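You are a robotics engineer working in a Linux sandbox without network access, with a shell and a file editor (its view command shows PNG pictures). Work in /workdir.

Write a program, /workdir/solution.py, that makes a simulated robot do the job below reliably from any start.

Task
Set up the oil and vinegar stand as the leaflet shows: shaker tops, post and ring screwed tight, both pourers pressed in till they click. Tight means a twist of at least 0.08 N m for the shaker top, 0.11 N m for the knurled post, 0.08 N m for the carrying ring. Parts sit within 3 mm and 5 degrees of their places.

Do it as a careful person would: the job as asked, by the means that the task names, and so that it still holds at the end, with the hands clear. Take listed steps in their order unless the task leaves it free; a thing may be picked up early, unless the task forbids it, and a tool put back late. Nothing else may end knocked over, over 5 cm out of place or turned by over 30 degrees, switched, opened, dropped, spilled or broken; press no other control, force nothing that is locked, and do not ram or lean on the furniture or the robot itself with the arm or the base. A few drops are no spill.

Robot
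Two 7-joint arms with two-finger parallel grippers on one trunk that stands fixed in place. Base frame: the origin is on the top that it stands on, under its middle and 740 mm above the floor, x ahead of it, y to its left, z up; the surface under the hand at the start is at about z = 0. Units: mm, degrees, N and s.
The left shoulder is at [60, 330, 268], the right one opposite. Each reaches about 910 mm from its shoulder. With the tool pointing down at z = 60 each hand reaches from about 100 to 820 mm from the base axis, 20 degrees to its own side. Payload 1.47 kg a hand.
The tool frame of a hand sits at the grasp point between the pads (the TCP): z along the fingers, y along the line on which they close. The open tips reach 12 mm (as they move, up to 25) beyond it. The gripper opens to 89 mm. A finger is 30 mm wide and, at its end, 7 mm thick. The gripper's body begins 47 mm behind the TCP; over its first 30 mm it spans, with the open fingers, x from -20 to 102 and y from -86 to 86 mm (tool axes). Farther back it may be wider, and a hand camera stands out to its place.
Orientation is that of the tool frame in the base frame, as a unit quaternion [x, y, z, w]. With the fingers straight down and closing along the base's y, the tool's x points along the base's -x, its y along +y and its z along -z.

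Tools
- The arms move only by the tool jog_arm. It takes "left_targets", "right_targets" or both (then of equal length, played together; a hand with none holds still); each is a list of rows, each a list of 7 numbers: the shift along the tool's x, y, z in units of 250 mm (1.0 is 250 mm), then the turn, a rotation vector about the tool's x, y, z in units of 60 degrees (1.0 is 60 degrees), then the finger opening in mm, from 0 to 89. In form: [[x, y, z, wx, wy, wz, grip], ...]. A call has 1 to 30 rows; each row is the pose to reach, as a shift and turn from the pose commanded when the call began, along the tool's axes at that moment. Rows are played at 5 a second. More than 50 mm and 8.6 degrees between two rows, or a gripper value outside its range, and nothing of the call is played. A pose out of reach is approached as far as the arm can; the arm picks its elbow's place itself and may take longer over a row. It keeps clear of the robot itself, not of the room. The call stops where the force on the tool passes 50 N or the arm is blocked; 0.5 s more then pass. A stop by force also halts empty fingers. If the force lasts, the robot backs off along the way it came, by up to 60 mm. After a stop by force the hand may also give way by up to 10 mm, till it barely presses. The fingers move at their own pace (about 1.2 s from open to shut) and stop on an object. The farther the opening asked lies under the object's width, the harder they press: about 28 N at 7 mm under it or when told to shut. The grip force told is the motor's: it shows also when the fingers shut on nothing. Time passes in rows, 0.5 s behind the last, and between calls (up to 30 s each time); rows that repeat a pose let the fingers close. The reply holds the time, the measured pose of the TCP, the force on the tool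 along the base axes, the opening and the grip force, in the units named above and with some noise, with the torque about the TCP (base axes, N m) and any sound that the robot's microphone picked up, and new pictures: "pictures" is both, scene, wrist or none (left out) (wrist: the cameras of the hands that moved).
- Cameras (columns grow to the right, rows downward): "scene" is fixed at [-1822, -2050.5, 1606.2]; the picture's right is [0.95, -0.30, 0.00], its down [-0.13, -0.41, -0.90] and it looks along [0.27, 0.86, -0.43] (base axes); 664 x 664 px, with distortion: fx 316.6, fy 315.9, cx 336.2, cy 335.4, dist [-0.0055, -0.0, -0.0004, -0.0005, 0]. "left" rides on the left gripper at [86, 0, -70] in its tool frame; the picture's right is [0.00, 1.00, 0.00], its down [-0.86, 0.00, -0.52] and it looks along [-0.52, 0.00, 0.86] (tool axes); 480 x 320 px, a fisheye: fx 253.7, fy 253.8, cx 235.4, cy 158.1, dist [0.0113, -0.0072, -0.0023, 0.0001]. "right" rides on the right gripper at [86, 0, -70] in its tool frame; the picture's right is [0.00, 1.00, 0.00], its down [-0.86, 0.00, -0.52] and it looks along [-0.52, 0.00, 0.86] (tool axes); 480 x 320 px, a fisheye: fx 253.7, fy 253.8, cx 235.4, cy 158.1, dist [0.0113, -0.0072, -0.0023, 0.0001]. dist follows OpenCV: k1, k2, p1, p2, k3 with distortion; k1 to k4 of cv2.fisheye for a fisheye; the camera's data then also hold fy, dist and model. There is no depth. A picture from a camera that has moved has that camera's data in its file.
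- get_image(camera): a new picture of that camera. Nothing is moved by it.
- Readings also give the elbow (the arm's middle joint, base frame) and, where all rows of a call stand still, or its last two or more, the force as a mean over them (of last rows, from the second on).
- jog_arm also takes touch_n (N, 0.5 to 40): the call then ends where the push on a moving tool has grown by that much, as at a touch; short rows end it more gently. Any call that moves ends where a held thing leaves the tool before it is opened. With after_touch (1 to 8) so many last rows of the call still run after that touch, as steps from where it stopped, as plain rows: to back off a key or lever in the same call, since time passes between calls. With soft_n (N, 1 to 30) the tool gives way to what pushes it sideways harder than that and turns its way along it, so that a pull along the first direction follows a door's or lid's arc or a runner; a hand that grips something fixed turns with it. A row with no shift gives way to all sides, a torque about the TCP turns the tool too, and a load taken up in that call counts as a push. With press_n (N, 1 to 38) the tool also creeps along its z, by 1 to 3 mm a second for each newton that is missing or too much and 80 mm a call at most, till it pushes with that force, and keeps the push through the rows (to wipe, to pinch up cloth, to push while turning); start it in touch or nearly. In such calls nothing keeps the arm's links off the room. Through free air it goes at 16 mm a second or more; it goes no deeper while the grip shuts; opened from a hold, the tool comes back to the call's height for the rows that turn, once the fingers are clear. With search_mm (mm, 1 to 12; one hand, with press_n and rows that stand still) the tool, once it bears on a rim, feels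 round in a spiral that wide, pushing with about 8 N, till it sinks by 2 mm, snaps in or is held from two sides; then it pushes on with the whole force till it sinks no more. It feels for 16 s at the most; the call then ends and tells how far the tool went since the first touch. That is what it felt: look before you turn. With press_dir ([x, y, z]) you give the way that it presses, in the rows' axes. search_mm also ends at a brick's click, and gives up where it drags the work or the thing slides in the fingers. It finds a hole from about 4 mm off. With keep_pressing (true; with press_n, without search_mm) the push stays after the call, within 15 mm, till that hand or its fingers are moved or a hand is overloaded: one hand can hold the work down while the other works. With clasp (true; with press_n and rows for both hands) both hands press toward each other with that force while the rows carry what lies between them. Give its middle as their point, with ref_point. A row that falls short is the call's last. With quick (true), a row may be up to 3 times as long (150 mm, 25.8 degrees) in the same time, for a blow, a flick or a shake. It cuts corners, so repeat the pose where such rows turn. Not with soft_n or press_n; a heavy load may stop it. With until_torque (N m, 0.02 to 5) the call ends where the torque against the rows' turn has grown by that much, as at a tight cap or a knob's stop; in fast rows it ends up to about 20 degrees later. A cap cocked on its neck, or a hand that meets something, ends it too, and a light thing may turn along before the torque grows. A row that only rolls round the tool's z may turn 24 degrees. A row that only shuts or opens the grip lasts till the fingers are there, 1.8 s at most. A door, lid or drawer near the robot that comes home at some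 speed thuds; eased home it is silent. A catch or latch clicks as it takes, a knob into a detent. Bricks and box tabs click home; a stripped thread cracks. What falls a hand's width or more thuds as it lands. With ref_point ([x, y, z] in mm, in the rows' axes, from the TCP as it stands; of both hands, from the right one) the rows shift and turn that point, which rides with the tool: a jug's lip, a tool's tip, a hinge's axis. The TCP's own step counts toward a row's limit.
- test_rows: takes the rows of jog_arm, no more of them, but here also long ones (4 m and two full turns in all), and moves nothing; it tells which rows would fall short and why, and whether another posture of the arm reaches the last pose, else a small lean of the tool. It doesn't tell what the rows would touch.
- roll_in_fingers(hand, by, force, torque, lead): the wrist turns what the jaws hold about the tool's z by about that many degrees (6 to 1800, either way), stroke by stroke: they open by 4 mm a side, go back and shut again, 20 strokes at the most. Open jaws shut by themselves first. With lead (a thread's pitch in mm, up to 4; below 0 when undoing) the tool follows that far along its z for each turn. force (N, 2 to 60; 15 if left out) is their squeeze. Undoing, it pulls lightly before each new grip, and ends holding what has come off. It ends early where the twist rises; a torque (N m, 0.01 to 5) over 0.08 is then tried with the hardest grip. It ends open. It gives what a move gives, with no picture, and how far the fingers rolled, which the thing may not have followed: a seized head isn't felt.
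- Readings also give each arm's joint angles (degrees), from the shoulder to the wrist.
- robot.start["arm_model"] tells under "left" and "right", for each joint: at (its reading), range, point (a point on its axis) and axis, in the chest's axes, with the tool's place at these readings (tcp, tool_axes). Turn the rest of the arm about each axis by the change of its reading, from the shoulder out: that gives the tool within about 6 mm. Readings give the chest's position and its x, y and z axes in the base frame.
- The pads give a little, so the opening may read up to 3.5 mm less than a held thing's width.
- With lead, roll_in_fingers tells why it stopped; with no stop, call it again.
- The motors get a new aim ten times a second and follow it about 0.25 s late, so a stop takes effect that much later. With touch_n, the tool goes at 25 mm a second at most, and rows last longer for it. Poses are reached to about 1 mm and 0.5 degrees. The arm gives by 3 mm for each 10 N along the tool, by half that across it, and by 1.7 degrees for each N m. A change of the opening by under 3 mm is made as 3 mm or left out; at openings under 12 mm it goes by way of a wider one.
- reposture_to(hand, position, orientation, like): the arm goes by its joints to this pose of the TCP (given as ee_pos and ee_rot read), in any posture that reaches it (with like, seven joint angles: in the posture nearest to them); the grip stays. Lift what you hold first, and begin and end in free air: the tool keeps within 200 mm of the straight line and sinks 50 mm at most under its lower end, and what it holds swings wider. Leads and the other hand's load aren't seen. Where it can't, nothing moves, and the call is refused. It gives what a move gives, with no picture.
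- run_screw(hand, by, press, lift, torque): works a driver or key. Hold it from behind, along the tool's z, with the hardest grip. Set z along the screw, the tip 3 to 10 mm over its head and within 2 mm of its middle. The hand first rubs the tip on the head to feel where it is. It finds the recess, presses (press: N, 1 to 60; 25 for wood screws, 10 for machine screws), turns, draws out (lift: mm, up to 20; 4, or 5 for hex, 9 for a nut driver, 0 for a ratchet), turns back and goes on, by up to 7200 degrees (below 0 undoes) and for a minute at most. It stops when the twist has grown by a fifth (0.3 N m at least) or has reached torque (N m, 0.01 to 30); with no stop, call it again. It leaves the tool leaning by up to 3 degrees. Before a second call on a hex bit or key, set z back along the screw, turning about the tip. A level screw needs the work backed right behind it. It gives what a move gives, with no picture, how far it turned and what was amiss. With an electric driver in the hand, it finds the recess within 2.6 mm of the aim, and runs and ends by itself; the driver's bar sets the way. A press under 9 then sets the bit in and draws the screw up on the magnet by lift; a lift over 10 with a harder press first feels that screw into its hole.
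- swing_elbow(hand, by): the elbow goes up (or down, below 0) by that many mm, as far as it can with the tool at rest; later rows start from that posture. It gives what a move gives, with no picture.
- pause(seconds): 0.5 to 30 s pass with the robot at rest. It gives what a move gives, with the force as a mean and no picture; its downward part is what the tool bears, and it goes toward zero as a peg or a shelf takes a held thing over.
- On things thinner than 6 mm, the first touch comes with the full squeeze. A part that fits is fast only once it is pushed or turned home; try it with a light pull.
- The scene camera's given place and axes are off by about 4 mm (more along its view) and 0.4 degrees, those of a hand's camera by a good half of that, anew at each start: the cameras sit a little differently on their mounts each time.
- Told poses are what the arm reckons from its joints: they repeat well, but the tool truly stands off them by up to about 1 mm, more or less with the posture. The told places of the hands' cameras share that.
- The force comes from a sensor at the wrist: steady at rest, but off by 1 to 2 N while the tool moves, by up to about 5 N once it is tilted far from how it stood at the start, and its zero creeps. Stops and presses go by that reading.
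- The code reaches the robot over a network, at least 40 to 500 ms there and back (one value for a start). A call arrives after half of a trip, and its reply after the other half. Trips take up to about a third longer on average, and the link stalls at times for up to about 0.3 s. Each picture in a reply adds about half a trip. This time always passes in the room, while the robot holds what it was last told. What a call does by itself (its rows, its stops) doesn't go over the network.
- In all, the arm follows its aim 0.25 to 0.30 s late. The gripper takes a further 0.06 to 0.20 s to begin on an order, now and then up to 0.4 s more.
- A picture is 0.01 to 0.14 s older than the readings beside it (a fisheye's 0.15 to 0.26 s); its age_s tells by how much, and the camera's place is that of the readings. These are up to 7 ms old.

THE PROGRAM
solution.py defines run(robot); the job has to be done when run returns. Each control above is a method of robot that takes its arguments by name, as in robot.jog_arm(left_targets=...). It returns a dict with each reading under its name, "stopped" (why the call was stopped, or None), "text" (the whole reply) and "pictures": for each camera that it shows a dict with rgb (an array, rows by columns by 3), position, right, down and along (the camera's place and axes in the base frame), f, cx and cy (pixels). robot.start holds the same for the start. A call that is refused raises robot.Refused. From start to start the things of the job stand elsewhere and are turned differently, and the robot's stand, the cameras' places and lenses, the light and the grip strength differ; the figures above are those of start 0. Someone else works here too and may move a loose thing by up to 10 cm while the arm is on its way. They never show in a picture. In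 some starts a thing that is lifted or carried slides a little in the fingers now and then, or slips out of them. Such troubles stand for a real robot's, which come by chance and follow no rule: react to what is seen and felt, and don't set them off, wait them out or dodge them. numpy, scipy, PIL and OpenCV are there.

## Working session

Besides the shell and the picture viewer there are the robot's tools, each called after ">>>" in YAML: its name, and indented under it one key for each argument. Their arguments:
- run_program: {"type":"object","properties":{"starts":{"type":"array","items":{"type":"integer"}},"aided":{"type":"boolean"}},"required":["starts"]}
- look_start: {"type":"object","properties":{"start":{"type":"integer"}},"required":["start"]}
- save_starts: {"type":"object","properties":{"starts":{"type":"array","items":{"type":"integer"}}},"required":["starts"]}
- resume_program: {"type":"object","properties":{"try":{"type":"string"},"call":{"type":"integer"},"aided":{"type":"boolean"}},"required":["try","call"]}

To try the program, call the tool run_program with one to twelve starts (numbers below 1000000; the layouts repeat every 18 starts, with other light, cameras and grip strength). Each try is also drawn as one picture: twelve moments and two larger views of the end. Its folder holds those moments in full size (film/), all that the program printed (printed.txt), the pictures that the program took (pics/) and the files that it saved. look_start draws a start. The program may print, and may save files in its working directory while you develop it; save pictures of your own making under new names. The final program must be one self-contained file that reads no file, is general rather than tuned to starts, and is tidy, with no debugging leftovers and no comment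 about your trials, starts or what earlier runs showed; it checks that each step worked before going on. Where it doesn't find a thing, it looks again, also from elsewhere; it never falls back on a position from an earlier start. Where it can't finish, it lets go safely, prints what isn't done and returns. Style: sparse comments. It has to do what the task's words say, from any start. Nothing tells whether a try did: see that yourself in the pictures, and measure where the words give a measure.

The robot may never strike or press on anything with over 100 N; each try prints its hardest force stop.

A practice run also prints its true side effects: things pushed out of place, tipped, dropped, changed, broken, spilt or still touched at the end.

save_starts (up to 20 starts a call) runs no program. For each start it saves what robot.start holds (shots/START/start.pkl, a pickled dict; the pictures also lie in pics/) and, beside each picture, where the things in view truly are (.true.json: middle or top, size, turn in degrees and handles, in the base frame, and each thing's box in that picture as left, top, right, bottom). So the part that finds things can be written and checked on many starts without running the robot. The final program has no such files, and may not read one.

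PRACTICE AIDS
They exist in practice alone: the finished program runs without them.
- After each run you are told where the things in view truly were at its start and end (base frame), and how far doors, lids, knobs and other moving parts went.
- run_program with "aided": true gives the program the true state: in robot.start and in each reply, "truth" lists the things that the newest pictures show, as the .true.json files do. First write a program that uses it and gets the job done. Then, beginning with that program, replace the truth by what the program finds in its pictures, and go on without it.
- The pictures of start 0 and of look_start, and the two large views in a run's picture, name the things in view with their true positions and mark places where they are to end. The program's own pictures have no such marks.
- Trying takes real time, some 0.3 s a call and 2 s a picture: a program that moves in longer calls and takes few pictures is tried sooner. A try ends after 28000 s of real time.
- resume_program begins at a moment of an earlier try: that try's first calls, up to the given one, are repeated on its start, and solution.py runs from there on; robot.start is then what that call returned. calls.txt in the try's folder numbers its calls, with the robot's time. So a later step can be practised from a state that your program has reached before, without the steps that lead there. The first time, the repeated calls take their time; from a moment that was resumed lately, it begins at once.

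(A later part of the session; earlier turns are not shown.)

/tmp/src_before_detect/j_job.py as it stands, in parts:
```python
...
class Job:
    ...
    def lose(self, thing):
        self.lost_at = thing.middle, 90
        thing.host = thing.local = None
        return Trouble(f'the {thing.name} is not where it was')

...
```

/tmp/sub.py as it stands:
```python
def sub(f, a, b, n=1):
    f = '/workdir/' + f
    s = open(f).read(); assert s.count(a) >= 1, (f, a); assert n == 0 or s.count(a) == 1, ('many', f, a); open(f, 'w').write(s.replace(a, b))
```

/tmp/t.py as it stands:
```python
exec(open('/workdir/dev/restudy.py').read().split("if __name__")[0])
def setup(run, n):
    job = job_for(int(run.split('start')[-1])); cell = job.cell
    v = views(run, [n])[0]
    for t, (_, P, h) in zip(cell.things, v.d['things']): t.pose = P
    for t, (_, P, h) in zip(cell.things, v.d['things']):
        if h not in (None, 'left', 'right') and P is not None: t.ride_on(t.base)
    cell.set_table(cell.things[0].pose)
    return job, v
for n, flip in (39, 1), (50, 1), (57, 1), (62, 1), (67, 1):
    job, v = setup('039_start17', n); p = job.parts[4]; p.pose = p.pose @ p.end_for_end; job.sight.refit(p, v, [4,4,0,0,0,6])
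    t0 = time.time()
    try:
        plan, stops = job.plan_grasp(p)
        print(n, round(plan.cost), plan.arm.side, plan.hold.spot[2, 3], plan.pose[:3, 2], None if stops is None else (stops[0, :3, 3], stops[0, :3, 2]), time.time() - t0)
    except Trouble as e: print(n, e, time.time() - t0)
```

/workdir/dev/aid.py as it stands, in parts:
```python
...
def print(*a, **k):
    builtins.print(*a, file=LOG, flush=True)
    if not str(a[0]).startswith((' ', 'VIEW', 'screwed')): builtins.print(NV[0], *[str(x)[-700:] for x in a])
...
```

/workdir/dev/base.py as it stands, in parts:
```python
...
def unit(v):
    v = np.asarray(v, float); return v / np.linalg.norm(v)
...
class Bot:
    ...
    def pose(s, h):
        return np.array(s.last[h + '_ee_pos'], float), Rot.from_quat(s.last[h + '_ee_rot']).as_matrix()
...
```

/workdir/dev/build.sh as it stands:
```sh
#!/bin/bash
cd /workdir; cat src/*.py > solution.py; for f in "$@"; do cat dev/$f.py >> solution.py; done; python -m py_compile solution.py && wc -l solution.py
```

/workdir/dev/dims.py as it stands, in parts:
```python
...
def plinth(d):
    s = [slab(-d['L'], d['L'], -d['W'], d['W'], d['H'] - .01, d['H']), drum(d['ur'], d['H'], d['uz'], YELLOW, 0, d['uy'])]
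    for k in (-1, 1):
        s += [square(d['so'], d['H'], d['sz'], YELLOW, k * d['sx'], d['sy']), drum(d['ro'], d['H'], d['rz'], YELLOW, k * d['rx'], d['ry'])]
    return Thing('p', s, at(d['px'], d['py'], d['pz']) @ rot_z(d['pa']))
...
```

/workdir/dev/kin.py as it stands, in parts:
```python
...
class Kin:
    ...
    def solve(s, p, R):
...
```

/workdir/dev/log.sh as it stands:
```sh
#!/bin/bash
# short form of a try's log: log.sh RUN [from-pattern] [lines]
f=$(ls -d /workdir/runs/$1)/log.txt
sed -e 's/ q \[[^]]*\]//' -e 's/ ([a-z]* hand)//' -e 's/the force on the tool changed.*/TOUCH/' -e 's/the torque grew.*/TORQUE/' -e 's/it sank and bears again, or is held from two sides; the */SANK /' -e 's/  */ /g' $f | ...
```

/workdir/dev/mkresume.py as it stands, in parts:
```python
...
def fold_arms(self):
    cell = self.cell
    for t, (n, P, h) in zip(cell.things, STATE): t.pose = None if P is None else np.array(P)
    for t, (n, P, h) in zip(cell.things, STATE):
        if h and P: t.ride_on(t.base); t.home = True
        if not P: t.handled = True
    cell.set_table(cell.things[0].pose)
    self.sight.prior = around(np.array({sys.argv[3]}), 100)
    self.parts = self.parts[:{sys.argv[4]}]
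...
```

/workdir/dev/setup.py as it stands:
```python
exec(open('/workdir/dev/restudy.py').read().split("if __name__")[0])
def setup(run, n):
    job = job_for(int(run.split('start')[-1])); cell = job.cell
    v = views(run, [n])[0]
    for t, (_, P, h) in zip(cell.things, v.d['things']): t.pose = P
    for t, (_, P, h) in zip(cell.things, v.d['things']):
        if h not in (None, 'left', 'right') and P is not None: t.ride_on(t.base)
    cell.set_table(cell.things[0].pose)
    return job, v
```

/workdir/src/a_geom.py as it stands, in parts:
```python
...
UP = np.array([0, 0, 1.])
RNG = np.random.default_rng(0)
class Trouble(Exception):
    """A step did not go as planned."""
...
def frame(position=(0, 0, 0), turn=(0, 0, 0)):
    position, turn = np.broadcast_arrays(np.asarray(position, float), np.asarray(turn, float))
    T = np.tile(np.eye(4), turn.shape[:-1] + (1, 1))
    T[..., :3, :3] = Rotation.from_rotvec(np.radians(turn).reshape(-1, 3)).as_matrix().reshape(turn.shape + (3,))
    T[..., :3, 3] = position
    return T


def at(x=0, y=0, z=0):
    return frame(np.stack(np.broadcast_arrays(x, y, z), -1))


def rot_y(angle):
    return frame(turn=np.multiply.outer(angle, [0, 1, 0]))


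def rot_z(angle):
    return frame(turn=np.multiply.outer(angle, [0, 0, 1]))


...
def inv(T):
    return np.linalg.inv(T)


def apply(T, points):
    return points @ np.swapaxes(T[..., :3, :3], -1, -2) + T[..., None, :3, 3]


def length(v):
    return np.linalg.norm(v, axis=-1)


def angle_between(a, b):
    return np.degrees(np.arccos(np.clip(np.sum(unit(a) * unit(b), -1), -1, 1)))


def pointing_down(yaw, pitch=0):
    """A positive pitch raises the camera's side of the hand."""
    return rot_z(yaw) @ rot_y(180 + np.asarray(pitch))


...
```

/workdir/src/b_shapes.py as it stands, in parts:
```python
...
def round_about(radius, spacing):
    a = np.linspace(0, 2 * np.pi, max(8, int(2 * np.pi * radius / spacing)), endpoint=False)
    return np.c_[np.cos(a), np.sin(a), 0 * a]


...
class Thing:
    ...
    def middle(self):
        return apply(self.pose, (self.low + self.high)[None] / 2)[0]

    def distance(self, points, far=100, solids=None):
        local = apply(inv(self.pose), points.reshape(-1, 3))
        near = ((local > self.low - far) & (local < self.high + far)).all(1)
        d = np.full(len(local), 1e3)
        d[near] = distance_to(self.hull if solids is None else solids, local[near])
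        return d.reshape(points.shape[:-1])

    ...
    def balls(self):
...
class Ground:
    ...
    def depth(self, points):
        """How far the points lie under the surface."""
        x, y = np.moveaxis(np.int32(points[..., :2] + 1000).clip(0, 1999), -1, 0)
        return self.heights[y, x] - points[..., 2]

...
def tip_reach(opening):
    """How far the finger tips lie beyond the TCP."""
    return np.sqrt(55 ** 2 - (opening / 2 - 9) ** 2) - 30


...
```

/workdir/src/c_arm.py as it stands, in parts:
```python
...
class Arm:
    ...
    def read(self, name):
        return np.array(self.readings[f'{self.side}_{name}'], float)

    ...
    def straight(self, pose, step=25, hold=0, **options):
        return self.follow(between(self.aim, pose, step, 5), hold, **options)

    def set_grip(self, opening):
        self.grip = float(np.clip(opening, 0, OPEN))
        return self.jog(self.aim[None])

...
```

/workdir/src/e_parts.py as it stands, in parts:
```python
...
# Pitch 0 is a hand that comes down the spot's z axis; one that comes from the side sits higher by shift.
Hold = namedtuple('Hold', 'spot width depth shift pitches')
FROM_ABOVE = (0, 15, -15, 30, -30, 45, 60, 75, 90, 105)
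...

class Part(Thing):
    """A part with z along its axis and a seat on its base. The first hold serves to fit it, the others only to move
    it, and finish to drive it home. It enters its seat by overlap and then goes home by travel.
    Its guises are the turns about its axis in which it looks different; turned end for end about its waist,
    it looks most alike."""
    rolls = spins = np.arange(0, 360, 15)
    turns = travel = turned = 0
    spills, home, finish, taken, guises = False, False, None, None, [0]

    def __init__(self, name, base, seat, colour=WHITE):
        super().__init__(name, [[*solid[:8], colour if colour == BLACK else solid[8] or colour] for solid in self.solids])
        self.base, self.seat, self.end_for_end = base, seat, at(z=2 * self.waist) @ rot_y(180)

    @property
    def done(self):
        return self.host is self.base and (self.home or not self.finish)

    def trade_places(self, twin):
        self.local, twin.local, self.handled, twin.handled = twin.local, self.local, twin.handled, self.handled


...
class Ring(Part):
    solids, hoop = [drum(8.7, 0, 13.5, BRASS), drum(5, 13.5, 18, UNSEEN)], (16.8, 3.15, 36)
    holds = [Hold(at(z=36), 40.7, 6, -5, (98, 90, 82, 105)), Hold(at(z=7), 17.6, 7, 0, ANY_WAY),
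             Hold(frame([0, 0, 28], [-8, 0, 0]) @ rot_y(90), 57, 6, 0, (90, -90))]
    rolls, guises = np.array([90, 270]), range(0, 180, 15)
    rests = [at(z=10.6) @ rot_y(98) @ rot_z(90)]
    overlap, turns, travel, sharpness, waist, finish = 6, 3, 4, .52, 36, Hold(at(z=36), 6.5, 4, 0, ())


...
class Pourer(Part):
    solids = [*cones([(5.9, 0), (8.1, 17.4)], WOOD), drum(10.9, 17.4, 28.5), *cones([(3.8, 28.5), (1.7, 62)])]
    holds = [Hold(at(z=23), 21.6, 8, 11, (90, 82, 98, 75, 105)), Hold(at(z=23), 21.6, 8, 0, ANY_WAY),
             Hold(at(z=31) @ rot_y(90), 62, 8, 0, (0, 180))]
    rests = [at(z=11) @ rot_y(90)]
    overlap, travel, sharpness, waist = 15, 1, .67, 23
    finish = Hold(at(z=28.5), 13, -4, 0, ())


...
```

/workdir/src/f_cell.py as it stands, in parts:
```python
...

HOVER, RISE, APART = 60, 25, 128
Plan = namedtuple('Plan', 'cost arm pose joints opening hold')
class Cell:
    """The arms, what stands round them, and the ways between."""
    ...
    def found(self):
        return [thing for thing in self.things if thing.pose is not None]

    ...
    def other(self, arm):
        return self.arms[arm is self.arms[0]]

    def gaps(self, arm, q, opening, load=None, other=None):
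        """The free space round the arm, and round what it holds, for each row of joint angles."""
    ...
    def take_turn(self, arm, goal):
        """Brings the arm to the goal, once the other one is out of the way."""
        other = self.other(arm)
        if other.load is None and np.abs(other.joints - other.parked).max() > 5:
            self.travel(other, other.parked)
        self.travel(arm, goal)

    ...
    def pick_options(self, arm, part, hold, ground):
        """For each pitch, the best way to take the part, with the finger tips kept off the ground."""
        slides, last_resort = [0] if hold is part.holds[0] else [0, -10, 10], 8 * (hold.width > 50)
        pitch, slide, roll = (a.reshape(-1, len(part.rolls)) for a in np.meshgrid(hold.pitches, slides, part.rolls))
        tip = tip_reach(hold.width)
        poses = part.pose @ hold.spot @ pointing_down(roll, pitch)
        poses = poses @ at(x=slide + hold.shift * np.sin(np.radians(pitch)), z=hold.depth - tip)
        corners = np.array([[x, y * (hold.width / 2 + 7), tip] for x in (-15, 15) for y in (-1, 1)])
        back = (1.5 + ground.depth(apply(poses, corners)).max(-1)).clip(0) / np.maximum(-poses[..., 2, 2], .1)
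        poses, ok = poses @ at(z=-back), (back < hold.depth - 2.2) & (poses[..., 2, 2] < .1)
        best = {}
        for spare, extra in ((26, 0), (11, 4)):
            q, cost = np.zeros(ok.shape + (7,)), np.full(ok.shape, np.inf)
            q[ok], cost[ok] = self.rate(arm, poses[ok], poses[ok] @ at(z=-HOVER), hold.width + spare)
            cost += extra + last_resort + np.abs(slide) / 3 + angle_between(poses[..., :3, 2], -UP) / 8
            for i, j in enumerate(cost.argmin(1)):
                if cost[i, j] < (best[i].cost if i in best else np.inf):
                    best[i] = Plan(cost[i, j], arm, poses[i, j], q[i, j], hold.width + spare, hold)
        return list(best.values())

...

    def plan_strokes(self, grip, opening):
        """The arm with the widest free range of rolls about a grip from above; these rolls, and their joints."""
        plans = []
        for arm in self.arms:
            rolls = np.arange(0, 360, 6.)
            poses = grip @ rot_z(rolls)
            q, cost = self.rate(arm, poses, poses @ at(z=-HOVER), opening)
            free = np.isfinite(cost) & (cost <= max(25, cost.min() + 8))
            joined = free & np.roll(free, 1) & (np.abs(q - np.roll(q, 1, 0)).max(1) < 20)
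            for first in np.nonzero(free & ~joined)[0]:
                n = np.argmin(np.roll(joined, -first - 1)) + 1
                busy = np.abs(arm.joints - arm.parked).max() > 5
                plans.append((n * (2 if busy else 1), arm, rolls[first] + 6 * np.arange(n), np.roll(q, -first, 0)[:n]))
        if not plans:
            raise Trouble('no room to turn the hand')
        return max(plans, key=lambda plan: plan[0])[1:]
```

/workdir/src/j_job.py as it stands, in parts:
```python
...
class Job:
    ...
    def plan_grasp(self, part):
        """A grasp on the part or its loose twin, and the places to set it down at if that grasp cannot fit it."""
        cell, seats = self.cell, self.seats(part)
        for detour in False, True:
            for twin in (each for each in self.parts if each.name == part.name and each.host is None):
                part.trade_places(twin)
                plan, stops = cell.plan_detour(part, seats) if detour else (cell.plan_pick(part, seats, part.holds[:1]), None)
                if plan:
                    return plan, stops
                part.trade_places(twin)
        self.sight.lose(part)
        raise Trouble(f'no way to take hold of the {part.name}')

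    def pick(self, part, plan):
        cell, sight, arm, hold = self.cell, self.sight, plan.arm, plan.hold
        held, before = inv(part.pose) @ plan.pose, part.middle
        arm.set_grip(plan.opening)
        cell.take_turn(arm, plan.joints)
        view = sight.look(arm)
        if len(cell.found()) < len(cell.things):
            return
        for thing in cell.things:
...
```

View /tmp/m.png

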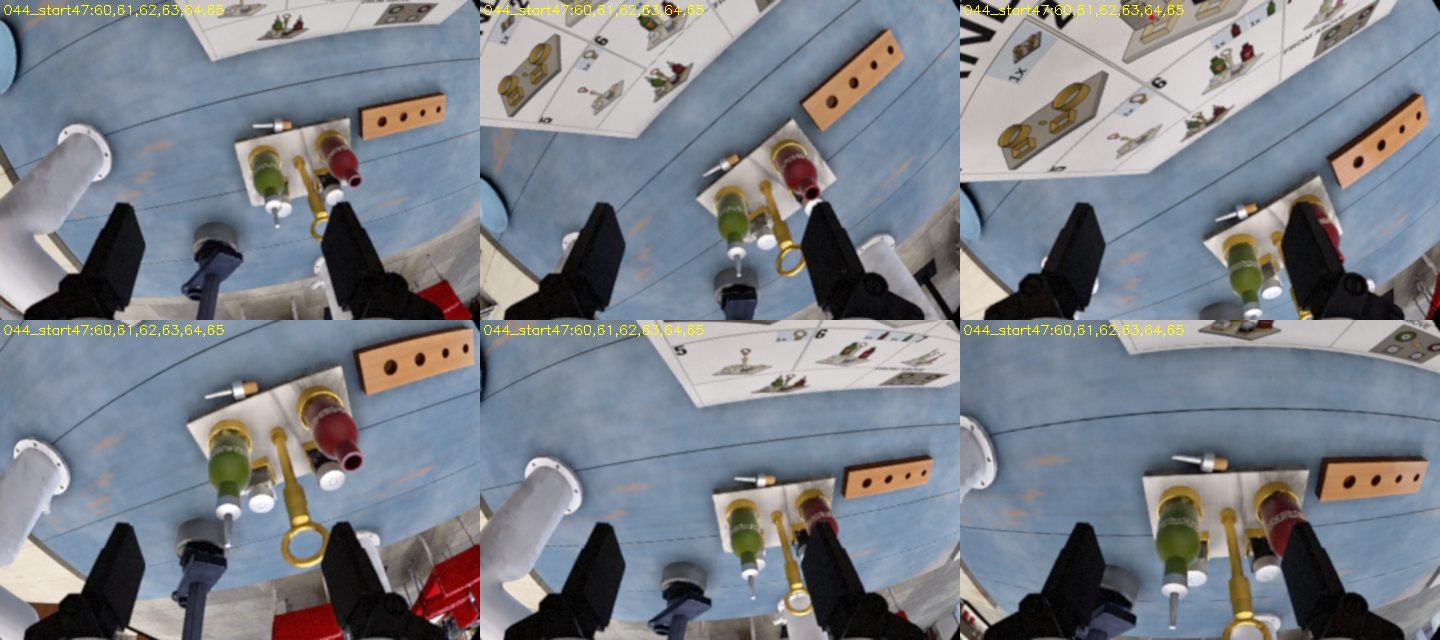

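```bash
cd /workdir && export OMP_NUM_THREADS=1; cp dev/setup.py /tmp/t.py; cat >> /tmp/t.py <<'E'
job, v = setup('044_start47', 51); cell = job.cell; p = job.parts[-1]
print(p.middle, p.pose[:3,:3], apply(inv(cell.table), p.middle[None]))
ground = cell.ground(p)
_rate = Cell.rate
def rate(self, arm, poses, starts, opening):
    r = _rate(self, arm, poses, starts, opening)
    q, ok = arm.solve(poses)
    if opening > 60:
      for i in range(len(poses)):
        c, rad = arm.balls(q[i:i+1], opening)
        worst = min([((t.distance(c)[0] - rad * np.where(rad > 15, 1.12, 1)).min().round(1), t.name, (t.distance(c)[0] - rad).argmin()) for t in [cell.trunk, *cell.found()]])
        print(arm.side, opening, poses[i, :3, 2], poses[i, :3, 0], ok[i], q[i].round(), r[1][i].round(), cell.gaps(arm, q[i:i+1], opening, other=cell.other(arm).parked), worst[1:])
    return r
Cell.rate = rate
for arm in cell.arms:
    for hold in p.holds: print(arm.side, hold.width, [round(o.cost) for o in cell.pick_options(arm, p, hold, ground)])
E
python /tmp/t.py | grep -v ' 88 ' | sed 's/  */ /g; s/np.int64//' | cut -c1-170
```

```text
[287.81 49.06 11. ] [[-0. -0.84 -0.55]
 [ 0. -0.55 0.84]
 [-1. 0. 0. ]] [[-30.64 82.57 11.23]]
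left 21.6 []
left 21.6 []
left 73 [-0. 0. -1.] [-0.66 -0.75 -0. ] True [ 49. 5. 0. 152. 0. 23. -82.] inf [-6.69] ('oil bottle', (40))
left 73 [-0. 0. -1.] [ 0.66 0.75 -0. ] True [ 49. 5. 0. 152. 0. 23. 98.] inf [0.11] ('oil bottle', (39))
left 62 []
right 21.6 []
right 21.6 []
right 73 [-0. 0. -1.] [-0.66 -0.75 -0. ] True [ 59. 18. 0. 133. 0. 29. -170.] inf [-6.69] ('oil bottle', (40))
right 73 [-0. 0. -1.] [ 0.66 0.75 -0. ] True [ 59. 18. 0. 133. 0. 29. 10.] inf [0.11] ('oil bottle', (39))
right 62 []
```

```bash
cd /workdir && export OMP_NUM_THREADS=1; cat > /tmp/e.py <<'E'
exec(open('/tmp/sub.py').read())
sub('src/e_parts.py', "Hold = namedtuple('Hold', 'spot width depth shift pitches')", "Hold = namedtuple('Hold', 'spot width depth shift pitches rolls', defaults=[None])")
sub('src/e_parts.py', "Hold(at(z=31) @ rot_y(90), 62, 8, 0, (0, 180))", "Hold(at(z=31) @ rot_y(90), 62, 7, 0, range(0, 360, 15), (90, 270))")
sub('src/e_parts.py', "57, 6, 0, (90, -90))", "57, 6, 0, (90, -90, 75, -75, 105, -105))")
sub('src/f_cell.py', '''        pitch, slide, roll = (a.reshape(-1, len(part.rolls)) for a in np.meshgrid(hold.pitches, slides, part.rolls))
        tip = tip_reach(hold.width)
''', '''        tip, rolls = tip_reach(hold.width), hold.rolls or part.rolls
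        pitch, slide, roll = (a.reshape(-1, len(rolls)) for a in np.meshgrid(hold.pitches, slides, rolls))
''')
E
python /tmp/e.py; cp dev/setup.py /tmp/t.py; cat >> /tmp/t.py <<'E'
job, v = setup('044_start47', 51); cell = job.cell; p = job.parts[-1]
plan, stops = job.plan_grasp(p)
print(round(plan.cost), plan.arm.side, plan.hold.width, plan.pose[:3], plan.opening, None if stops is None else (stops[0, :3, 3], stops[0, :3, 2]))
E
python /tmp/t.py; python dev/mkresume.py 044_start47 50 "[287,50,0]" 10; dev/build.sh aid resume
```

```text
['409', '641.8', 's', 'get_image'] [('plinth', None), ('leaflet', None), ('block', None), ('oil bottle', 'plinth'), ('vinegar bottle', 'plinth'), ('salt shaker', 'plinth'), ('pepper shaker', 'plinth'), ('knurled post', 'plinth'), ('carrying ring', 'knurled post'), ('pourer', 'oil bottle'), ('pourer', None), ('shaker top', 'salt shaker'), ('shaker top', 'pepper shaker')] [{'name': 'shaker top', 'centre': [258.0, -89.0, 77.0], 'size': [33.0, 33.0, 17.0], 'yaw': -133.0, 'tilt': 0, 'foot_top_z': [68.0, 85.0]}, {'name': 'shaker top', 'centre': [194.0, -25.0, 77.0], 'size': [33.0, 33.0, 17.0], 'yaw': 22.0, 'tilt': 0, 'foot_top_z': [68.0, 85.0]}]
1792 solution.pyTraceback (most recent call last):
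  File "/tmp/t.py", line 11, in <module>
    plan, stops = job.plan_grasp(p)
                  ~~~~~~~~~~~~~~^^^
  File "/workdir/src/j_job.py", line 55, in plan_grasp
    raise Trouble(f'no way to take hold of the {part.name}')
Trouble: no way to take hold of the pourer
```

```bash
cd /workdir && export OMP_NUM_THREADS=1; cp dev/setup.py /tmp/t.py; cat >> /tmp/t.py <<'E'
job, v = setup('044_start47', 51); cell = job.cell; p = job.parts[-1]
ground = cell.ground(p)
_rate = Cell.rate
def rate(self, arm, poses, starts, opening):
    r = _rate(self, arm, poses, starts, opening)
    q, ok = arm.solve(poses)
    if opening == 73:
      for i in range(len(poses)):
        if not (0 < angle_between(poses[i,:3,2], -UP) < 50 and poses[i,0,2] < 0): continue
        c, rad = arm.balls(q[i:i+1], opening)
        worst = min([((t.distance(c)[0] - rad * np.where(rad > 15, 1.12, 1)).min().round(1), t.name, (t.distance(c)[0] - rad).argmin()) for t in [cell.trunk, *cell.found()]])
        print(arm.side, poses[i,:3,3].round(), poses[i, :3, 2], ok[i], q[i].round(), r[1][i].round(), cell.gaps(arm, q[i:i+1], opening, other=cell.other(arm).parked), worst[1:])
    return r
Cell.rate = rate
for arm in cell.arms:
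    for hold in p.holds: print(arm.side, hold.width, [round(o.cost) for o in cell.pick_options(arm, p, hold, ground)])
print(arm.limits.T, np.array(cell.readings['arm_model']['left']['range']).T)
E
python /tmp/t.py | sed 's/  */ /g; s/np.int64//' | cut -c1-170
```

```text
left 21.6 []
left 21.6 []
left [290. 50. 28.] [-0.59 -0.39 -0.71] True [ 30. 20. 0. 135. 47. 60. 26.] inf [-16.86] ('leaflet', (40))
left [287. 49. 30.] [-0.42 -0.27 -0.87] True [ 38. 11. 0. 142. 42. 46. 37.] inf [-3.94] ('plinth', (13))
left [287. 49. 30.] [-0.42 -0.27 -0.87] True [ 38. 11. 0. 142. 42. 46. -143.] inf [-11.71] ('pourer', (40))
left [290. 50. 28.] [-0.59 -0.39 -0.71] True [ 30. 20. 0. 135. 47. 60. -154.] inf [-3.49] ('plinth', (26))
left 62 []
right 21.6 []
right 21.6 []
right [290. 50. 28.] [-0.59 -0.39 -0.71] True [52. 46. 0. 87. 13. 90. 13.] inf [-16.86] ('leaflet', (40))
right [287. 49. 30.] [-0.42 -0.27 -0.87] True [ 54. 33. 0. 105. 11. 70. 14.] inf [-3.94] ('plinth', (13))
right [287. 49. 30.] [-0.42 -0.27 -0.87] True [ 54. 33. 0. 105. 11. 70. -166.] inf [-11.71] ('pourer', (40))
right [290. 50. 28.] [-0.59 -0.39 -0.71] True [ 52. 46. 0. 87. 13. 90. -167.] inf [-3.49] ('plinth', (26))
right 62 []
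[[-171. -112. -171. 1. -171. 12. -171.]
 [ 171. 114. 171. 177. 171. 174. 171.]] [[-175. -116. -175. -3. -175. -95. -175.]
 [ 175. 118. 175. 181. 175. 178. 175.]]
```

```bash
cd /workdir && export OMP_NUM_THREADS=1; cat > /tmp/e.py <<'E'
exec(open('/tmp/sub.py').read())
sub('src/e_parts.py', "range(0, 360, 15), (90, 270))", "range(0, 360, 15), LENGTHWISE)")
sub('src/e_parts.py', "57, 6, 0, (90, -90, 75, -75, 105, -105))", "57, 6, 0, (90, -90, 75, -75, 105, -105))")
sub('src/e_parts.py', "\n\n\nclass Part(", "\nLENGTHWISE = (90, 270, 80, 100, 260, 280)\n\n\nclass Part(")
sub('src/f_cell.py', "[0, -10, 10]", "[0, -5, 5, -10, 10]")
E
python /tmp/e.py; cp dev/setup.py /tmp/t.py; cat >> /tmp/t.py <<'E'
job, v = setup('044_start47', 51); cell = job.cell; p = job.parts[-1]; t0 = time.time()
plan, stops = job.plan_grasp(p)
print(round(plan.cost), plan.arm.side, plan.hold.width, plan.pose[:3], plan.opening, None if stops is None else (stops[0, :3, 3], stops[0, :3, 2]), time.time() - t0)
E
python /tmp/t.py
cp dev/setup.py dev/mc.py; cat >> dev/mc.py <<'E'
# parts that rolled till they met something: how many have no grasp
rng = np.random.default_rng(int(sys.argv[1])); tally = Counter(); bad = []
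for d in sorted(glob.glob('/workdir/runs/04[0-2]*'))[int(sys.argv[1])::2]:
    run = os.path.basename(d); picks = {}
    for l in open(d + '/log.txt'):
        if l.startswith('VIEW') and l.split()[2] == 'pick': n = int(l.split()[1])
        if l.startswith('VIEW') and l.split()[2] == 'bring_over': picks[n] = 1
    for n in picks:
        job, v = setup(run, n); cell = job.cell
        p = next(t for t in job.parts if t.host is None); ground = cell.ground(p); home = p.middle
        for k in range(3):
            rest = p.rests[rng.integers(isinstance(p, Post), len(p.rests))]
            for _ in range(200):
                c = home + rng.uniform(0, 1.2) * (job.plinth.middle - home) + rng.normal(0, 50, 3)
                way = unit(rng.normal(size=3) * [1, 1, 0])
                poses = frame(c * [1, 1, 0] + np.arange(120)[:, None] * way) @ rot_z(rng.uniform(0, 360)) @ rest
                pts = apply(poses, p.skin if p.hoop else p.shell.reshape(-1, 3)); hit = ((ground.depth(pts) > 0) & (pts[..., 2] > 1)).any(1)
                if not hit[:4].any() and hit.any(): break
            p.pose = poses[hit.argmax() - 1 - 3 * bool(p.hoop)]
            ok = any(o.cost < 60 for hold in p.holds for arm in cell.arms for o in cell.pick_options(arm, p, hold, ground))
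            key = type(p).__name__ + ' %d' % angle_between(rest[:3, 2], UP); tally[key, ok] += 1
            if not ok:
                near = min([cell.trunk, *(t for t in cell.found() if t is not p)], key=lambda t: t.distance(apply(p.pose, p.skin)).min())
                bad.append((run, n, p.pose, key, near.name))
print(sorted(tally.items())); print(Counter(b[3:] for b in bad)); pickle.dump(bad, open(f'/tmp/bad{sys.argv[1]}.pkl', 'wb'))
E
(timeout 560 python dev/mc.py 0 > /tmp/a.txt 2>&1 & timeout 560 python dev/mc.py 1 > /tmp/b.txt 2>&1; wait); cat /tmp/a.txt /tmp/b.txt
```

```text
31 right 62 [[  0.7    0.69  -0.19 298.09]
 [  0.66  -0.73  -0.18  58.75]
 [ -0.26  -0.    -0.97  25.1 ]] 88 (array([164.95, 167.98,  11.  ]), array([0.97, 0.26, 0.  ])) 0.4921722412109375
[(('Bottle 0', True), 29), (('Bottle 89', False), 1), (('Bottle 89', True), 24), (('Post 89', False), 2), (('Post 89', True), 25), (('Pourer 89', False), 3), (('Pourer 89', True), 54), (('Ring 97', False), 8), (('Ring 97', True), 25), (('Shaker 0', False), 3), (('Shaker 0', True), 25), (('Shaker 89', False), 10), (('Shaker 89', True), 19), (('Top 0', True), 14), (('Top 179', False), 2), (('Top 179', True), 21), (('Top 89', False), 1), (('Top 89', True), 16)]
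Counter({('Shaker 89', 'plinth'): 4, ('Ring 97', 'plinth'): 4, ('Shaker 0', 'plinth'): 3, ('Post 89', 'plinth'): 2, ('Pourer 89', 'plinth'): 2, ('Top 179', 'trunk'): 2, ('Ring 97', 'block'): 2, ('Shaker 89', 'vinegar bottle'): 2, ('Pourer 89', 'block'): 1, ('Shaker 89', 'trunk'): 1, ('Shaker 89', 'shaker top'): 1, ('Shaker 89', 'oil bottle'): 1, ('Bottle 89', 'leaflet'): 1, ('Top 89', 'leaflet'): 1, ('Shaker 89', 'pepper shaker'): 1, ('Ring 97', 'pourer'): 1, ('Ring 97', 'vinegar bottle'): 1})
[(('Bottle 0', True), 20), (('Bottle 89', True), 34), (('Post 89', True), 27), (('Pourer 89', False), 6), (('Pourer 89', True), 48), (('Ring 97', False), 11), (('Ring 97', True), 16), (('Shaker 0', False), 2), (('Shaker 0', True), 21), (('Shaker 89', False), 15), (('Shaker 89', True), 16), (('Top 0', False), 3), (('Top 0', True), 15), (('Top 179', False), 1), (('Top 179', True), 16), (('Top 89', False), 3), (('Top 89', True), 16)]
Counter({('Ring 97', 'plinth'): 8, ('Shaker 89', 'plinth'): 6, ('Pourer 89', 'block'): 3, ('Shaker 89', 'leaflet'): 3, ('Shaker 89', 'vinegar bottle'): 2, ('Top 89', 'leaflet'): 2, ('Top 0', 'plinth'): 2, ('Shaker 89', 'block'): 1, ('Shaker 89', 'pourer'): 1, ('Pourer 89', 'plinth'): 1, ('Shaker 0', 'plinth'): 1, ('Top 0', 'block'): 1, ('Ring 97', 'block'): 1, ('Pourer 89', 'leaflet'): 1, ('Shaker 0', 'pepper shaker'): 1, ('Shaker 89', 'trunk'): 1, ('Ring 97', 'oil bottle'): 1, ('Top 89', 'plinth'): 1, ('Top 179', 'plinth'): 1, ('Shaker 89', 'oil bottle'): 1, ('Pourer 89', 'trunk'): 1, ('Ring 97', 'trunk'): 1})
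```

```bash
cd /workdir && export OMP_NUM_THREADS=1; cat > /tmp/e.py <<'E'
exec(open('/tmp/sub.py').read())
sub('src/f_cell.py', '''    def plan_strokes(self''', '''    def plan_drag(self, part, n=300):
        """Where to set the shut finger tips on the part, and the shift that draws it into the open."""
        ground, points, shifts = self.ground(part), apply(part.pose, part.skin), round_about(DRAG, 8)
        swept = points + shifts[:, None, None] * np.linspace(.2, 1, 5)[:, None, None]
        beside = swept[:, -1:] + round_about(22, 10)[:, None]
        crowding = 5 * np.mean(ground.depth(swept) > 3, (1, 2)) + np.mean(ground.depth(beside) > 3, (1, 2))
        shift = frame(shifts[np.argmin(crowding + .02 * RNG.random(len(shifts)))])
        crest = points[np.argmax(points[:, 2] - length((points - points.mean(0))[:, :2]) / 4)]
        poses = frame(crest, RNG.normal(0, [20, 20, 0], (n, 3))) @ pointing_down(RNG.uniform(0, 360, n))
        poses = at(z=7 + 15 * np.abs(poses[:, 2, 0])) @ poses @ at(z=-tip_reach(0))
        plans = []
        for arm in self.arms:
            (q, cost), (_, onward) = (self.rate(arm, each, each @ at(z=-HOVER), 0) for each in (poses, shift @ poses))
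            cost += onward + angle_between(poses[:, :3, 2], -UP) - np.abs(poses[:, :3, 0] @ shift[:3, 3]) / 2
            plans.append(Plan(cost.min(), arm, poses[cost.argmin()], q[cost.argmin()], 0, None))
        return min(plans, key=lambda plan: plan.cost), shift

    def plan_strokes(self''')
sub('src/f_cell.py', "HOVER, RISE, APART = 60, 25, 128", "HOVER, RISE, DRAG, APART = 60, 25, 30, 128")
sub('src/j_job.py', '''                part.trade_places(twin)
        self.sight.lose(part)
        raise Trouble(f'no way to take hold of the {part.name}')
''', '''                part.trade_places(twin)
        self.drag_out(part)
        self.sight.lose(part)
        raise Trouble(f'no way to take hold of the {part.name} where it lay')

    def drag_out(self, part):
        (cost, arm, pose, joints, *_), shift = self.cell.plan_drag(part)
        if np.isinf(cost):
            return
        part.handled = True
        arm.set_grip(0)
        self.cell.take_turn(arm, joints)
        if any(arm.straight(each, step=4, touch_n=4)['stopped'] for each in (pose, at(z=-15) @ pose)):
            arm.straight(shift @ arm.aim, step=2, press_n=4, press_dir=(-arm.aim[2, :3]).tolist())
        arm.straight(arm.aim @ at(z=-HOVER), step=10)
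''')
E
python /tmp/e.py; cp dev/setup.py /tmp/t.py; cat >> /tmp/t.py <<'E'
bad = pickle.load(open('/tmp/bad0.pkl', 'rb')) + pickle.load(open('/tmp/bad1.pkl', 'rb')); out = Counter()
for run, n, P, key, near in bad:
    job, v = setup(run, n); cell = job.cell; p = next(t for t in job.parts if t.host is None); p.pose = P; ground = cell.ground(p); res = 'stuck'
    for k in range(4):
        plan, shift = cell.plan_drag(p)
        if np.isinf(plan.cost): res = 'no plan'; continue
        p.pose = frame(.6 * shift[:3, 3]) @ p.pose
        if any(o.cost < 60 for hold in p.holds for arm in cell.arms for o in cell.pick_options(arm, p, hold, ground)): res = k; break
    out[res] += 1
    if isinstance(res, str): print(run, n, key, near, res, p.middle)
print(out)
E
python /tmp/t.py; python dev/mkresume.py 044_start47 50 "[287,50,0]" 10 | cut -c1-60; sed -i 's/self.sight.prior = around/Pourer.holds = Pourer.holds[:2]; self.sight.prior = around/' dev/resume.py; dev/build.sh aid resume
```

```text
040_start17 6 Shaker 89 plinth stuck [ 213.72 -199.76   17.  ]
040_start17 22 Post 89 plinth stuck [ 198.54 -167.65    9.73]
040_start17 37 Ring 97 plinth stuck [ 364.88 -241.5     6.71]
040_start17 39 Ring 97 plinth stuck [ 419.93 -129.06    6.71]
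040_start17 50 Pourer 89 block stuck [ 382.46 -225.84   11.  ]
040_start22 8 Shaker 89 plinth stuck [115.81 -85.29  17.  ]
040_start22 8 Shaker 89 trunk stuck [  65.85 -245.88   17.  ]
040_start22 8 Shaker 89 shaker top stuck [ 78.8 -46.4  17. ]
040_start22 24 Post 89 plinth stuck [331.73 -67.91   9.73]
040_start22 29 Ring 97 plinth stuck [288.49  -7.63   6.71]
040_start22 40 Pourer 89 plinth stuck [ 201.95 -179.41   11.  ]
040_start24 6 Shaker 89 plinth stuck [190.76 -94.8   17.  ]
040_start24 9 Shaker 89 oil bottle stuck [103.45 -25.38  17.  ]
040_start24 9 Shaker 0 plinth stuck [ 341.47 -106.57   28.95]
040_start24 12 Top 179 trunk stuck [ 142.42 -318.33    8.65]
040_start24 35 Bottle 89 leaflet stuck [369.81 121.54  23.  ]
041_start26 19 Top 89 leaflet stuck [452.72  56.73  16.5 ]
041_start28 17 Shaker 89 pepper shaker stuck [334.7  176.96  17.  ]
041_start28 20 Shaker 89 plinth stuck [333.97  72.33  17.  ]
041_start28 28 Top 179 trunk stuck [ 143.32 -329.23    8.65]
041_start28 38 Ring 97 pourer stuck [400.87 -86.4    6.71]
041_start30 26 Ring 97 plinth stuck [364.44 -14.99   6.71]
042_start32 27 Ring 97 block stuck [ 520.59 -210.61    6.71]
042_start32 27 Ring 97 block stuck [ 477.02 -307.56    6.71]
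042_start34 8 Shaker 0 plinth stuck [367.44   4.16  28.95]
042_start34 11 Shaker 89 vinegar bottle stuck [654.42 -61.07  17.  ]
042_start34 29 Ring 97 vinegar bottle stuck [594.33 -90.87   6.71]
042_start36 12 Shaker 89 vinegar bottle stuck [181.27 147.18  17.  ]
040_start21 6 Shaker 89 block stuck [ 414.58 -146.13   17.  ]
040_start21 28 Ring 97 plinth stuck [217.57 -24.46   6.71]
040_start21 28 Ring 97 plinth stuck [211.29  47.1    6.71]
040_start23 6 Shaker 89 pourer stuck [ 441.95 -294.05   17.  ]
040_start23 6 Shaker 89 vinegar bottle stuck [185.02 -83.48  17.  ]
040_start23 12 Top 89 leaflet stuck [556.4 -75.1  16.5]
040_start23 41 Pourer 89 plinth stuck [ 258.4  -160.61   11.  ]
040_start25 8 Shaker 89 plinth stuck [ 233.74 -141.13   17.  ]
040_start25 11 Shaker 0 plinth stuck [248.43 -21.89  28.95]
041_start27 13 Shaker 89 plinth stuck [321.1  -12.45  17.  ]
041_start27 22 Top 0 block stuck [ 448.37 -219.83    8.35]
041_start27 37 Ring 97 block stuck [ 445.39 -231.21    6.71]
041_start27 48 Pourer 89 leaflet stuck [630.83 -36.52  11.  ]
041_start27 53 Pourer 89 block stuck [ 576.3 -360.7   11. ]
041_start29 9 Shaker 89 trunk stuck [ 49.61 -65.18  17.  ]
041_start29 30 Ring 97 plinth stuck [109.36   5.7    6.71]
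041_start31 30 Shaker 89 plinth stuck [162.24  50.21  17.  ]
041_start31 33 Top 89 plinth stuck [ 172.37 -146.71   16.5 ]
041_start31 38 Top 0 plinth stuck [351.17 -83.17   8.35]
041_start31 38 Top 89 leaflet stuck [496.37 -42.15  16.5 ]
041_start31 48 Ring 97 plinth stuck [256.57  21.27   6.71]
042_start33 5 Shaker 89 leaflet stuck [333.68 206.86  17.  ]
042_start33 8 Shaker 89 plinth stuck [ 248.74 -158.95   17.  ]
042_start33 11 Top 0 plinth stuck [ 320.11 -129.96    8.35]
042_start33 16 Top 179 plinth stuck [ 328.03 -121.64    8.65]
042_start33 26 Ring 97 plinth stuck [180.34  67.07   6.71]
042_start33 26 Ring 97 plinth stuck [ 316.87 -146.95    6.71]
042_start35 8 Shaker 89 leaflet stuck [398.25  27.16  17.  ]
042_start35 8 Shaker 89 oil bottle stuck [383.84  -3.65  17.  ]
042_start35 37 Pourer 89 trunk stuck [ 135.75 -315.37   11.  ]
042_start37 5 Shaker 89 leaflet stuck [364.06 140.16  17.  ]
042_start37 8 Shaker 89 vinegar bottle stuck [185.54  55.64  17.  ]
042_start37 29 Ring 97 trunk stuck [ 143.78 -283.4     6.71]
042_start37 29 Ring 97 plinth stuck [ 260.39 -171.91    6.71]
042_start37 29 Ring 97 plinth stuck [ 246.9  -160.24    6.71]
Counter({'stuck': 63, 0: 3, 2: 3, 1: 1, 3: 1})
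['409', '641.8', 's', 'get_image'] [('plinth', None), ('leaf
1822 solution.py
```

>>> resume_program:
  try: "044_start47"
  call: 409
  aided: true

```text
start 47: the program ran to its end; ended at 1376 s after 470 calls; force stops 0; side effects: none; picture: runs/045_start47/film.png
truly, at the start (base frame, mm): salt shaker middle [127.0, 136.0, 29.0], turned 157.0 degrees; pepper shaker middle [72.0, 63.0, 29.0], turned -20.0 degrees; oil bottle middle [79.0, -131.0, 58.0], turned 11.0 degrees; vinegar bottle middle [159.0, 243.0, 58.0], turned 97.0 degrees; shaker top middle [523.0, -286.0, 9.0], turned 39.0 degrees; shaker top middle [282.0, -245.0, 9.0], turned -124.0 degrees; knurled post middle [403.0, -113.0, 75.0], turned -45.0 degrees; carrying ring middle [182.0, -162.0, 7.0], turned 18.0 degrees; pourer middle [393.0, -319.0, 11.0], turned -139.0 degrees; pourer middle [317.0, 66.0, 11.0], turned -91.0 degrees; leaflet middle [541.0, 104.0, 133.0], turned -43.0 degrees; marble plinth middle [251.0, -32.0, 20.0], turned -45.0 degrees; fittings block middle [446.0, -155.0, 10.0], turned -45.0 degrees
truly, at the end (base frame, mm): salt shaker middle [194.0, -25.0, 49.0], turned 134.0 degrees; pepper shaker middle [258.0, -89.0, 49.0], turned -44.0 degrees; oil bottle middle [232.0, 31.0, 78.0], turned 45.0 degrees; vinegar bottle middle [314.0, -51.0, 78.0], turned 111.0 degrees; shaker top middle [258.0, -89.0, 77.0], turned -133.0 degrees; shaker top middle [194.0, -25.0, 77.0], turned 22.0 degrees; knurled post middle [260.0, -23.0, 90.0], turned -4.0 degrees; carrying ring middle [260.0, -23.0, 179.0], turned -44.0 degrees; pourer middle [232.0, 30.0, 152.0], turned 164.0 degrees; pourer middle [288.0, 50.0, 11.0], turned -145.0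 degrees; meze plate middle [159.0, 612.0, 10.0], turned -70.0 degrees
50.0, 11.0] -145.0 90 err [ 1.3 -0.5 -0. ]
29 no way to take hold of the pourer where it lay
31 refound pourer 2 0.86 [287.6  49.3  11. ] 90.0 truth [287.0, 50.0, 11.0] -145.0 90 err [ 0.6 -0.7  0. ]
31 lose pourer in plan_grasp [287.6  49.3  11. ] truth [287.0, 50.0, 11.0] -145.0 90 err [ 0.6 -0.7  0. ]
31 no way to take hold of the pourer where it lay
33 refound pourer 2 0.85 [287.1  50.1  11. ] 90.0 truth [288.0, 50.0, 11.0] -146.0 90 err [-0.9  0.1  0. ]
33 lose pourer in plan_grasp [287.1  50.1  11. ] truth [288.0, 50.0, 11.0] -146.0 90 err [-0.9  0.1  0. ]
33 no way to take hold of the pourer where it lay
35 refound pourer 2 0.86 [288.1  49.5  11. ] 90.0 truth [287.0, 50.0, 11.0] -145.0 90 err [ 1.1 -0.5 -0. ]
35 lose pourer in plan_grasp [288.1  49.5  11. ] truth [287.0, 50.0, 11.0] -145.0 90 err [ 1.1 -0.5 -0. ]
35 no way to take hold of the pourer where it lay
37 refound pourer 2 0.87 [288.1  49.4  11. ] 90.0 truth [287.0, 50.0, 11.0] -145.0 90 err [ 1.1 -0.6  0. ]
37 lose pourer in plan_grasp [288.1  49.4  11. ] truth [287.0, 50.0, 11.0] -145.0 90 err [ 1.1 -0.6  0. ]
37 no way to take hold of the pourer where it lay
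39 refound pourer 2 0.84 [287.8  50.9  11. ] 90.0 truth [287.0, 50.0, 11.0] -145.0 90 err [0.8 0.9 0. ]
39 lose pourer in plan_grasp [287.8  50.9  11. ] truth [287.0, 50.0, 11.0] -145.0 90 err [0.8 0.9 0. ]
39 no way to take hold of the pourer where it lay
41 refound pourer 2 0.81 [289.   48.7  11. ] 90.0 truth [288.0, 50.0, 11.0] -145.0 90 err [ 1.  -1.3 -0. ]
41 lose pourer in plan_grasp [289.   48.7  11. ] truth [288.0, 50.0, 11.0] -145.0 90 err [ 1.  -1.3 -0. ]
41 no way to take hold of the pourer where it lay
43 refound pourer 2 0.78 [288.8  49.2  11. ] 90.0 truth [288.0, 50.0, 11.0] -146.0 90 err [ 0.8 -0.8  0. ]
43 lose pourer in plan_grasp [288.8  49.2  11. ] truth [288.0, 50.0, 11.0] -146.0 90 err [ 0.8 -0.8  0. ]
43 no way to take hold of the pourer where it lay
45 refound pourer 2 0.84 [288.4  48.8  11. ] 90.0 truth [288.0, 50.0, 11.0] -146.0 90 err [ 0.4 -1.2 -0. ]
45 lose pourer in plan_grasp [288.4  48.8  11. ] truth [288.0, 50.0, 11.0] -146.0 90 err [ 0.4 -1.2 -0. ]
45 no way to take hold of the pourer where it lay
47 refound pourer 2 0.73 [288.2  49.7  11. ] 90.0 truth [288.0, 50.0, 11.0] -145.0 90 err [ 0.2 -0.3  0. ]
47 lose pourer in plan_grasp [288.2  49.7  11. ] truth [288.0, 50.0, 11.0] -145.0 90 err [ 0.2 -0.3  0. ]
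47 no way to take hold of the pourer where it lay
47 Not done: pourer
47 cpu 51.373807494000005
```

```bash
cd /workdir && export OMP_NUM_THREADS=1; cat > /tmp/e.py <<'E'
exec(open('/tmp/sub.py').read())
sub('src/f_cell.py', "round_about(DRAG, 8)", "DRAG * round_about(DRAG, 8)")
sub('src/f_cell.py', "+ round_about(22, 10)[:, None]", "+ 22 * round_about(22, 10)[:, None]")
E
python /tmp/e.py; python /tmp/t.py; dev/build.sh aid resume
```

```text
Counter({0: 66, 1: 5})
1822 solution.py
```

>>> resume_program:
  try: "044_start47"
  call: 409
  aided: true

```text
start 47: the program ran to its end; ended at 753 s after 78 calls; force stops 0; side effects: none; picture: runs/046_start47/film.png
truly, at the start (base frame, mm): salt shaker middle [127.0, 136.0, 29.0], turned 157.0 degrees; pepper shaker middle [72.0, 63.0, 29.0], turned -20.0 degrees; oil bottle middle [79.0, -131.0, 58.0], turned 11.0 degrees; vinegar bottle middle [159.0, 243.0, 58.0], turned 97.0 degrees; shaker top middle [523.0, -286.0, 9.0], turned 39.0 degrees; shaker top middle [282.0, -245.0, 9.0], turned -124.0 degrees; knurled post middle [403.0, -113.0, 75.0], turned -45.0 degrees; carrying ring middle [182.0, -162.0, 7.0], turned 18.0 degrees; pourer middle [393.0, -319.0, 11.0], turned -139.0 degrees; pourer middle [317.0, 66.0, 11.0], turned -91.0 degrees; leaflet middle [541.0, 104.0, 133.0], turned -43.0 degrees; marble plinth middle [251.0, -32.0, 20.0], turned -45.0 degrees; fittings block middle [446.0, -155.0, 10.0], turned -45.0 degrees
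truly, at the end (base frame, mm): salt shaker middle [194.0, -25.0, 49.0], turned 134.0 degrees; pepper shaker middle [258.0, -89.0, 49.0], turned -44.0 degrees; oil bottle middle [232.0, 31.0, 78.0], turned 46.0 degrees; vinegar bottle middle [314.0, -51.0, 78.0], turned 111.0 degrees; shaker top middle [258.0, -89.0, 77.0], turned -133.0 degrees; shaker top middle [194.0, -25.0, 77.0], turned 22.0 degrees; knurled post middle [260.0, -23.0, 90.0], turned -4.0 degrees; carrying ring middle [260.0, -23.0, 179.0], turned -44.0 degrees; pourer middle [232.0, 31.0, 152.0], turned 165.0 degrees; pourer middle [314.0, -51.0, 151.0], turned -39.0 degrees; meze plate middle [159.0, 612.0, 10.0], turned -70.0 degrees
0 lose pourer in plan_grasp [287.8  49.1  11. ] 
0 no way to take hold of the pourer where it lay
2 refound pourer 2 0.77 [302.4  55.8  11. ] 90.0 truth [301.0, 57.0, 11.0] -158.0 90 err [ 1.4 -1.2  0. ]
8 The stand is set up.
8 cpu 7.691945041
```

```bash
cd /workdir && grep -E "^VIEW (49|50|51|52) " runs/044_start47/log.txt; dev/log.sh 046_start47 "" 9; cat > dev/drag.py <<'E'

_pg = Job.plan_grasp
def plan_grasp(self, part):
    if not hasattr(part, 'dragged') and not isinstance(part, (Post, Bottle)):
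        part.dragged = True; self.drag_out(part); raise self.sight.lose(part)
    return _pg(self, part)
Job.plan_grasp = plan_grasp
E
dev/build.sh aid drag
```

```text
VIEW 49 check_seated left cpu 40
VIEW 50 reach_down left cpu 42
VIEW 51 check_seated left cpu 42
VIEW 52 search left cpu 45
 cal 0.65 [ 1.4 -1.6 -1. ]
 cal 0.72 [ 1.2 -2.9 -2.6]
 649 l jog1 [232.1 30.2 238. ] w 0.0 F [ 0.1 0.1 -0.4] Tz 0.01 
 650 l rep [347.4 61.6 233. ] w 0.0 F [ 0. 0.2 -0.3] Tz -0.02 
 651 l rep [294.7 43.9 112.2] w 0.0 F [ 0.3 -0.1 -0.3] Tz 0.03 
 655 l jog15 {'touch_n': 4} [290.9 45. 52.8] w 0.0 F [ 0.2 0.3 -0.1] Tz 0.03 
 656 l jog4 {'touch_n': 4} [291.8 44.4 46.1] w 0.0 F [ 0.2 -0.1 1. ] Tz 0.02 row 4: TOUCH
 660 l jog15 [320.3 53. 43.6] w 0.0 F [0.4 1. 1.6] Tz 0.01 
 662 l jog7 [322.9 52.4 103.9] w 0.0 F [ 0.1 -0.1 -0.1] Tz 0.01 
1810 solution.py
```

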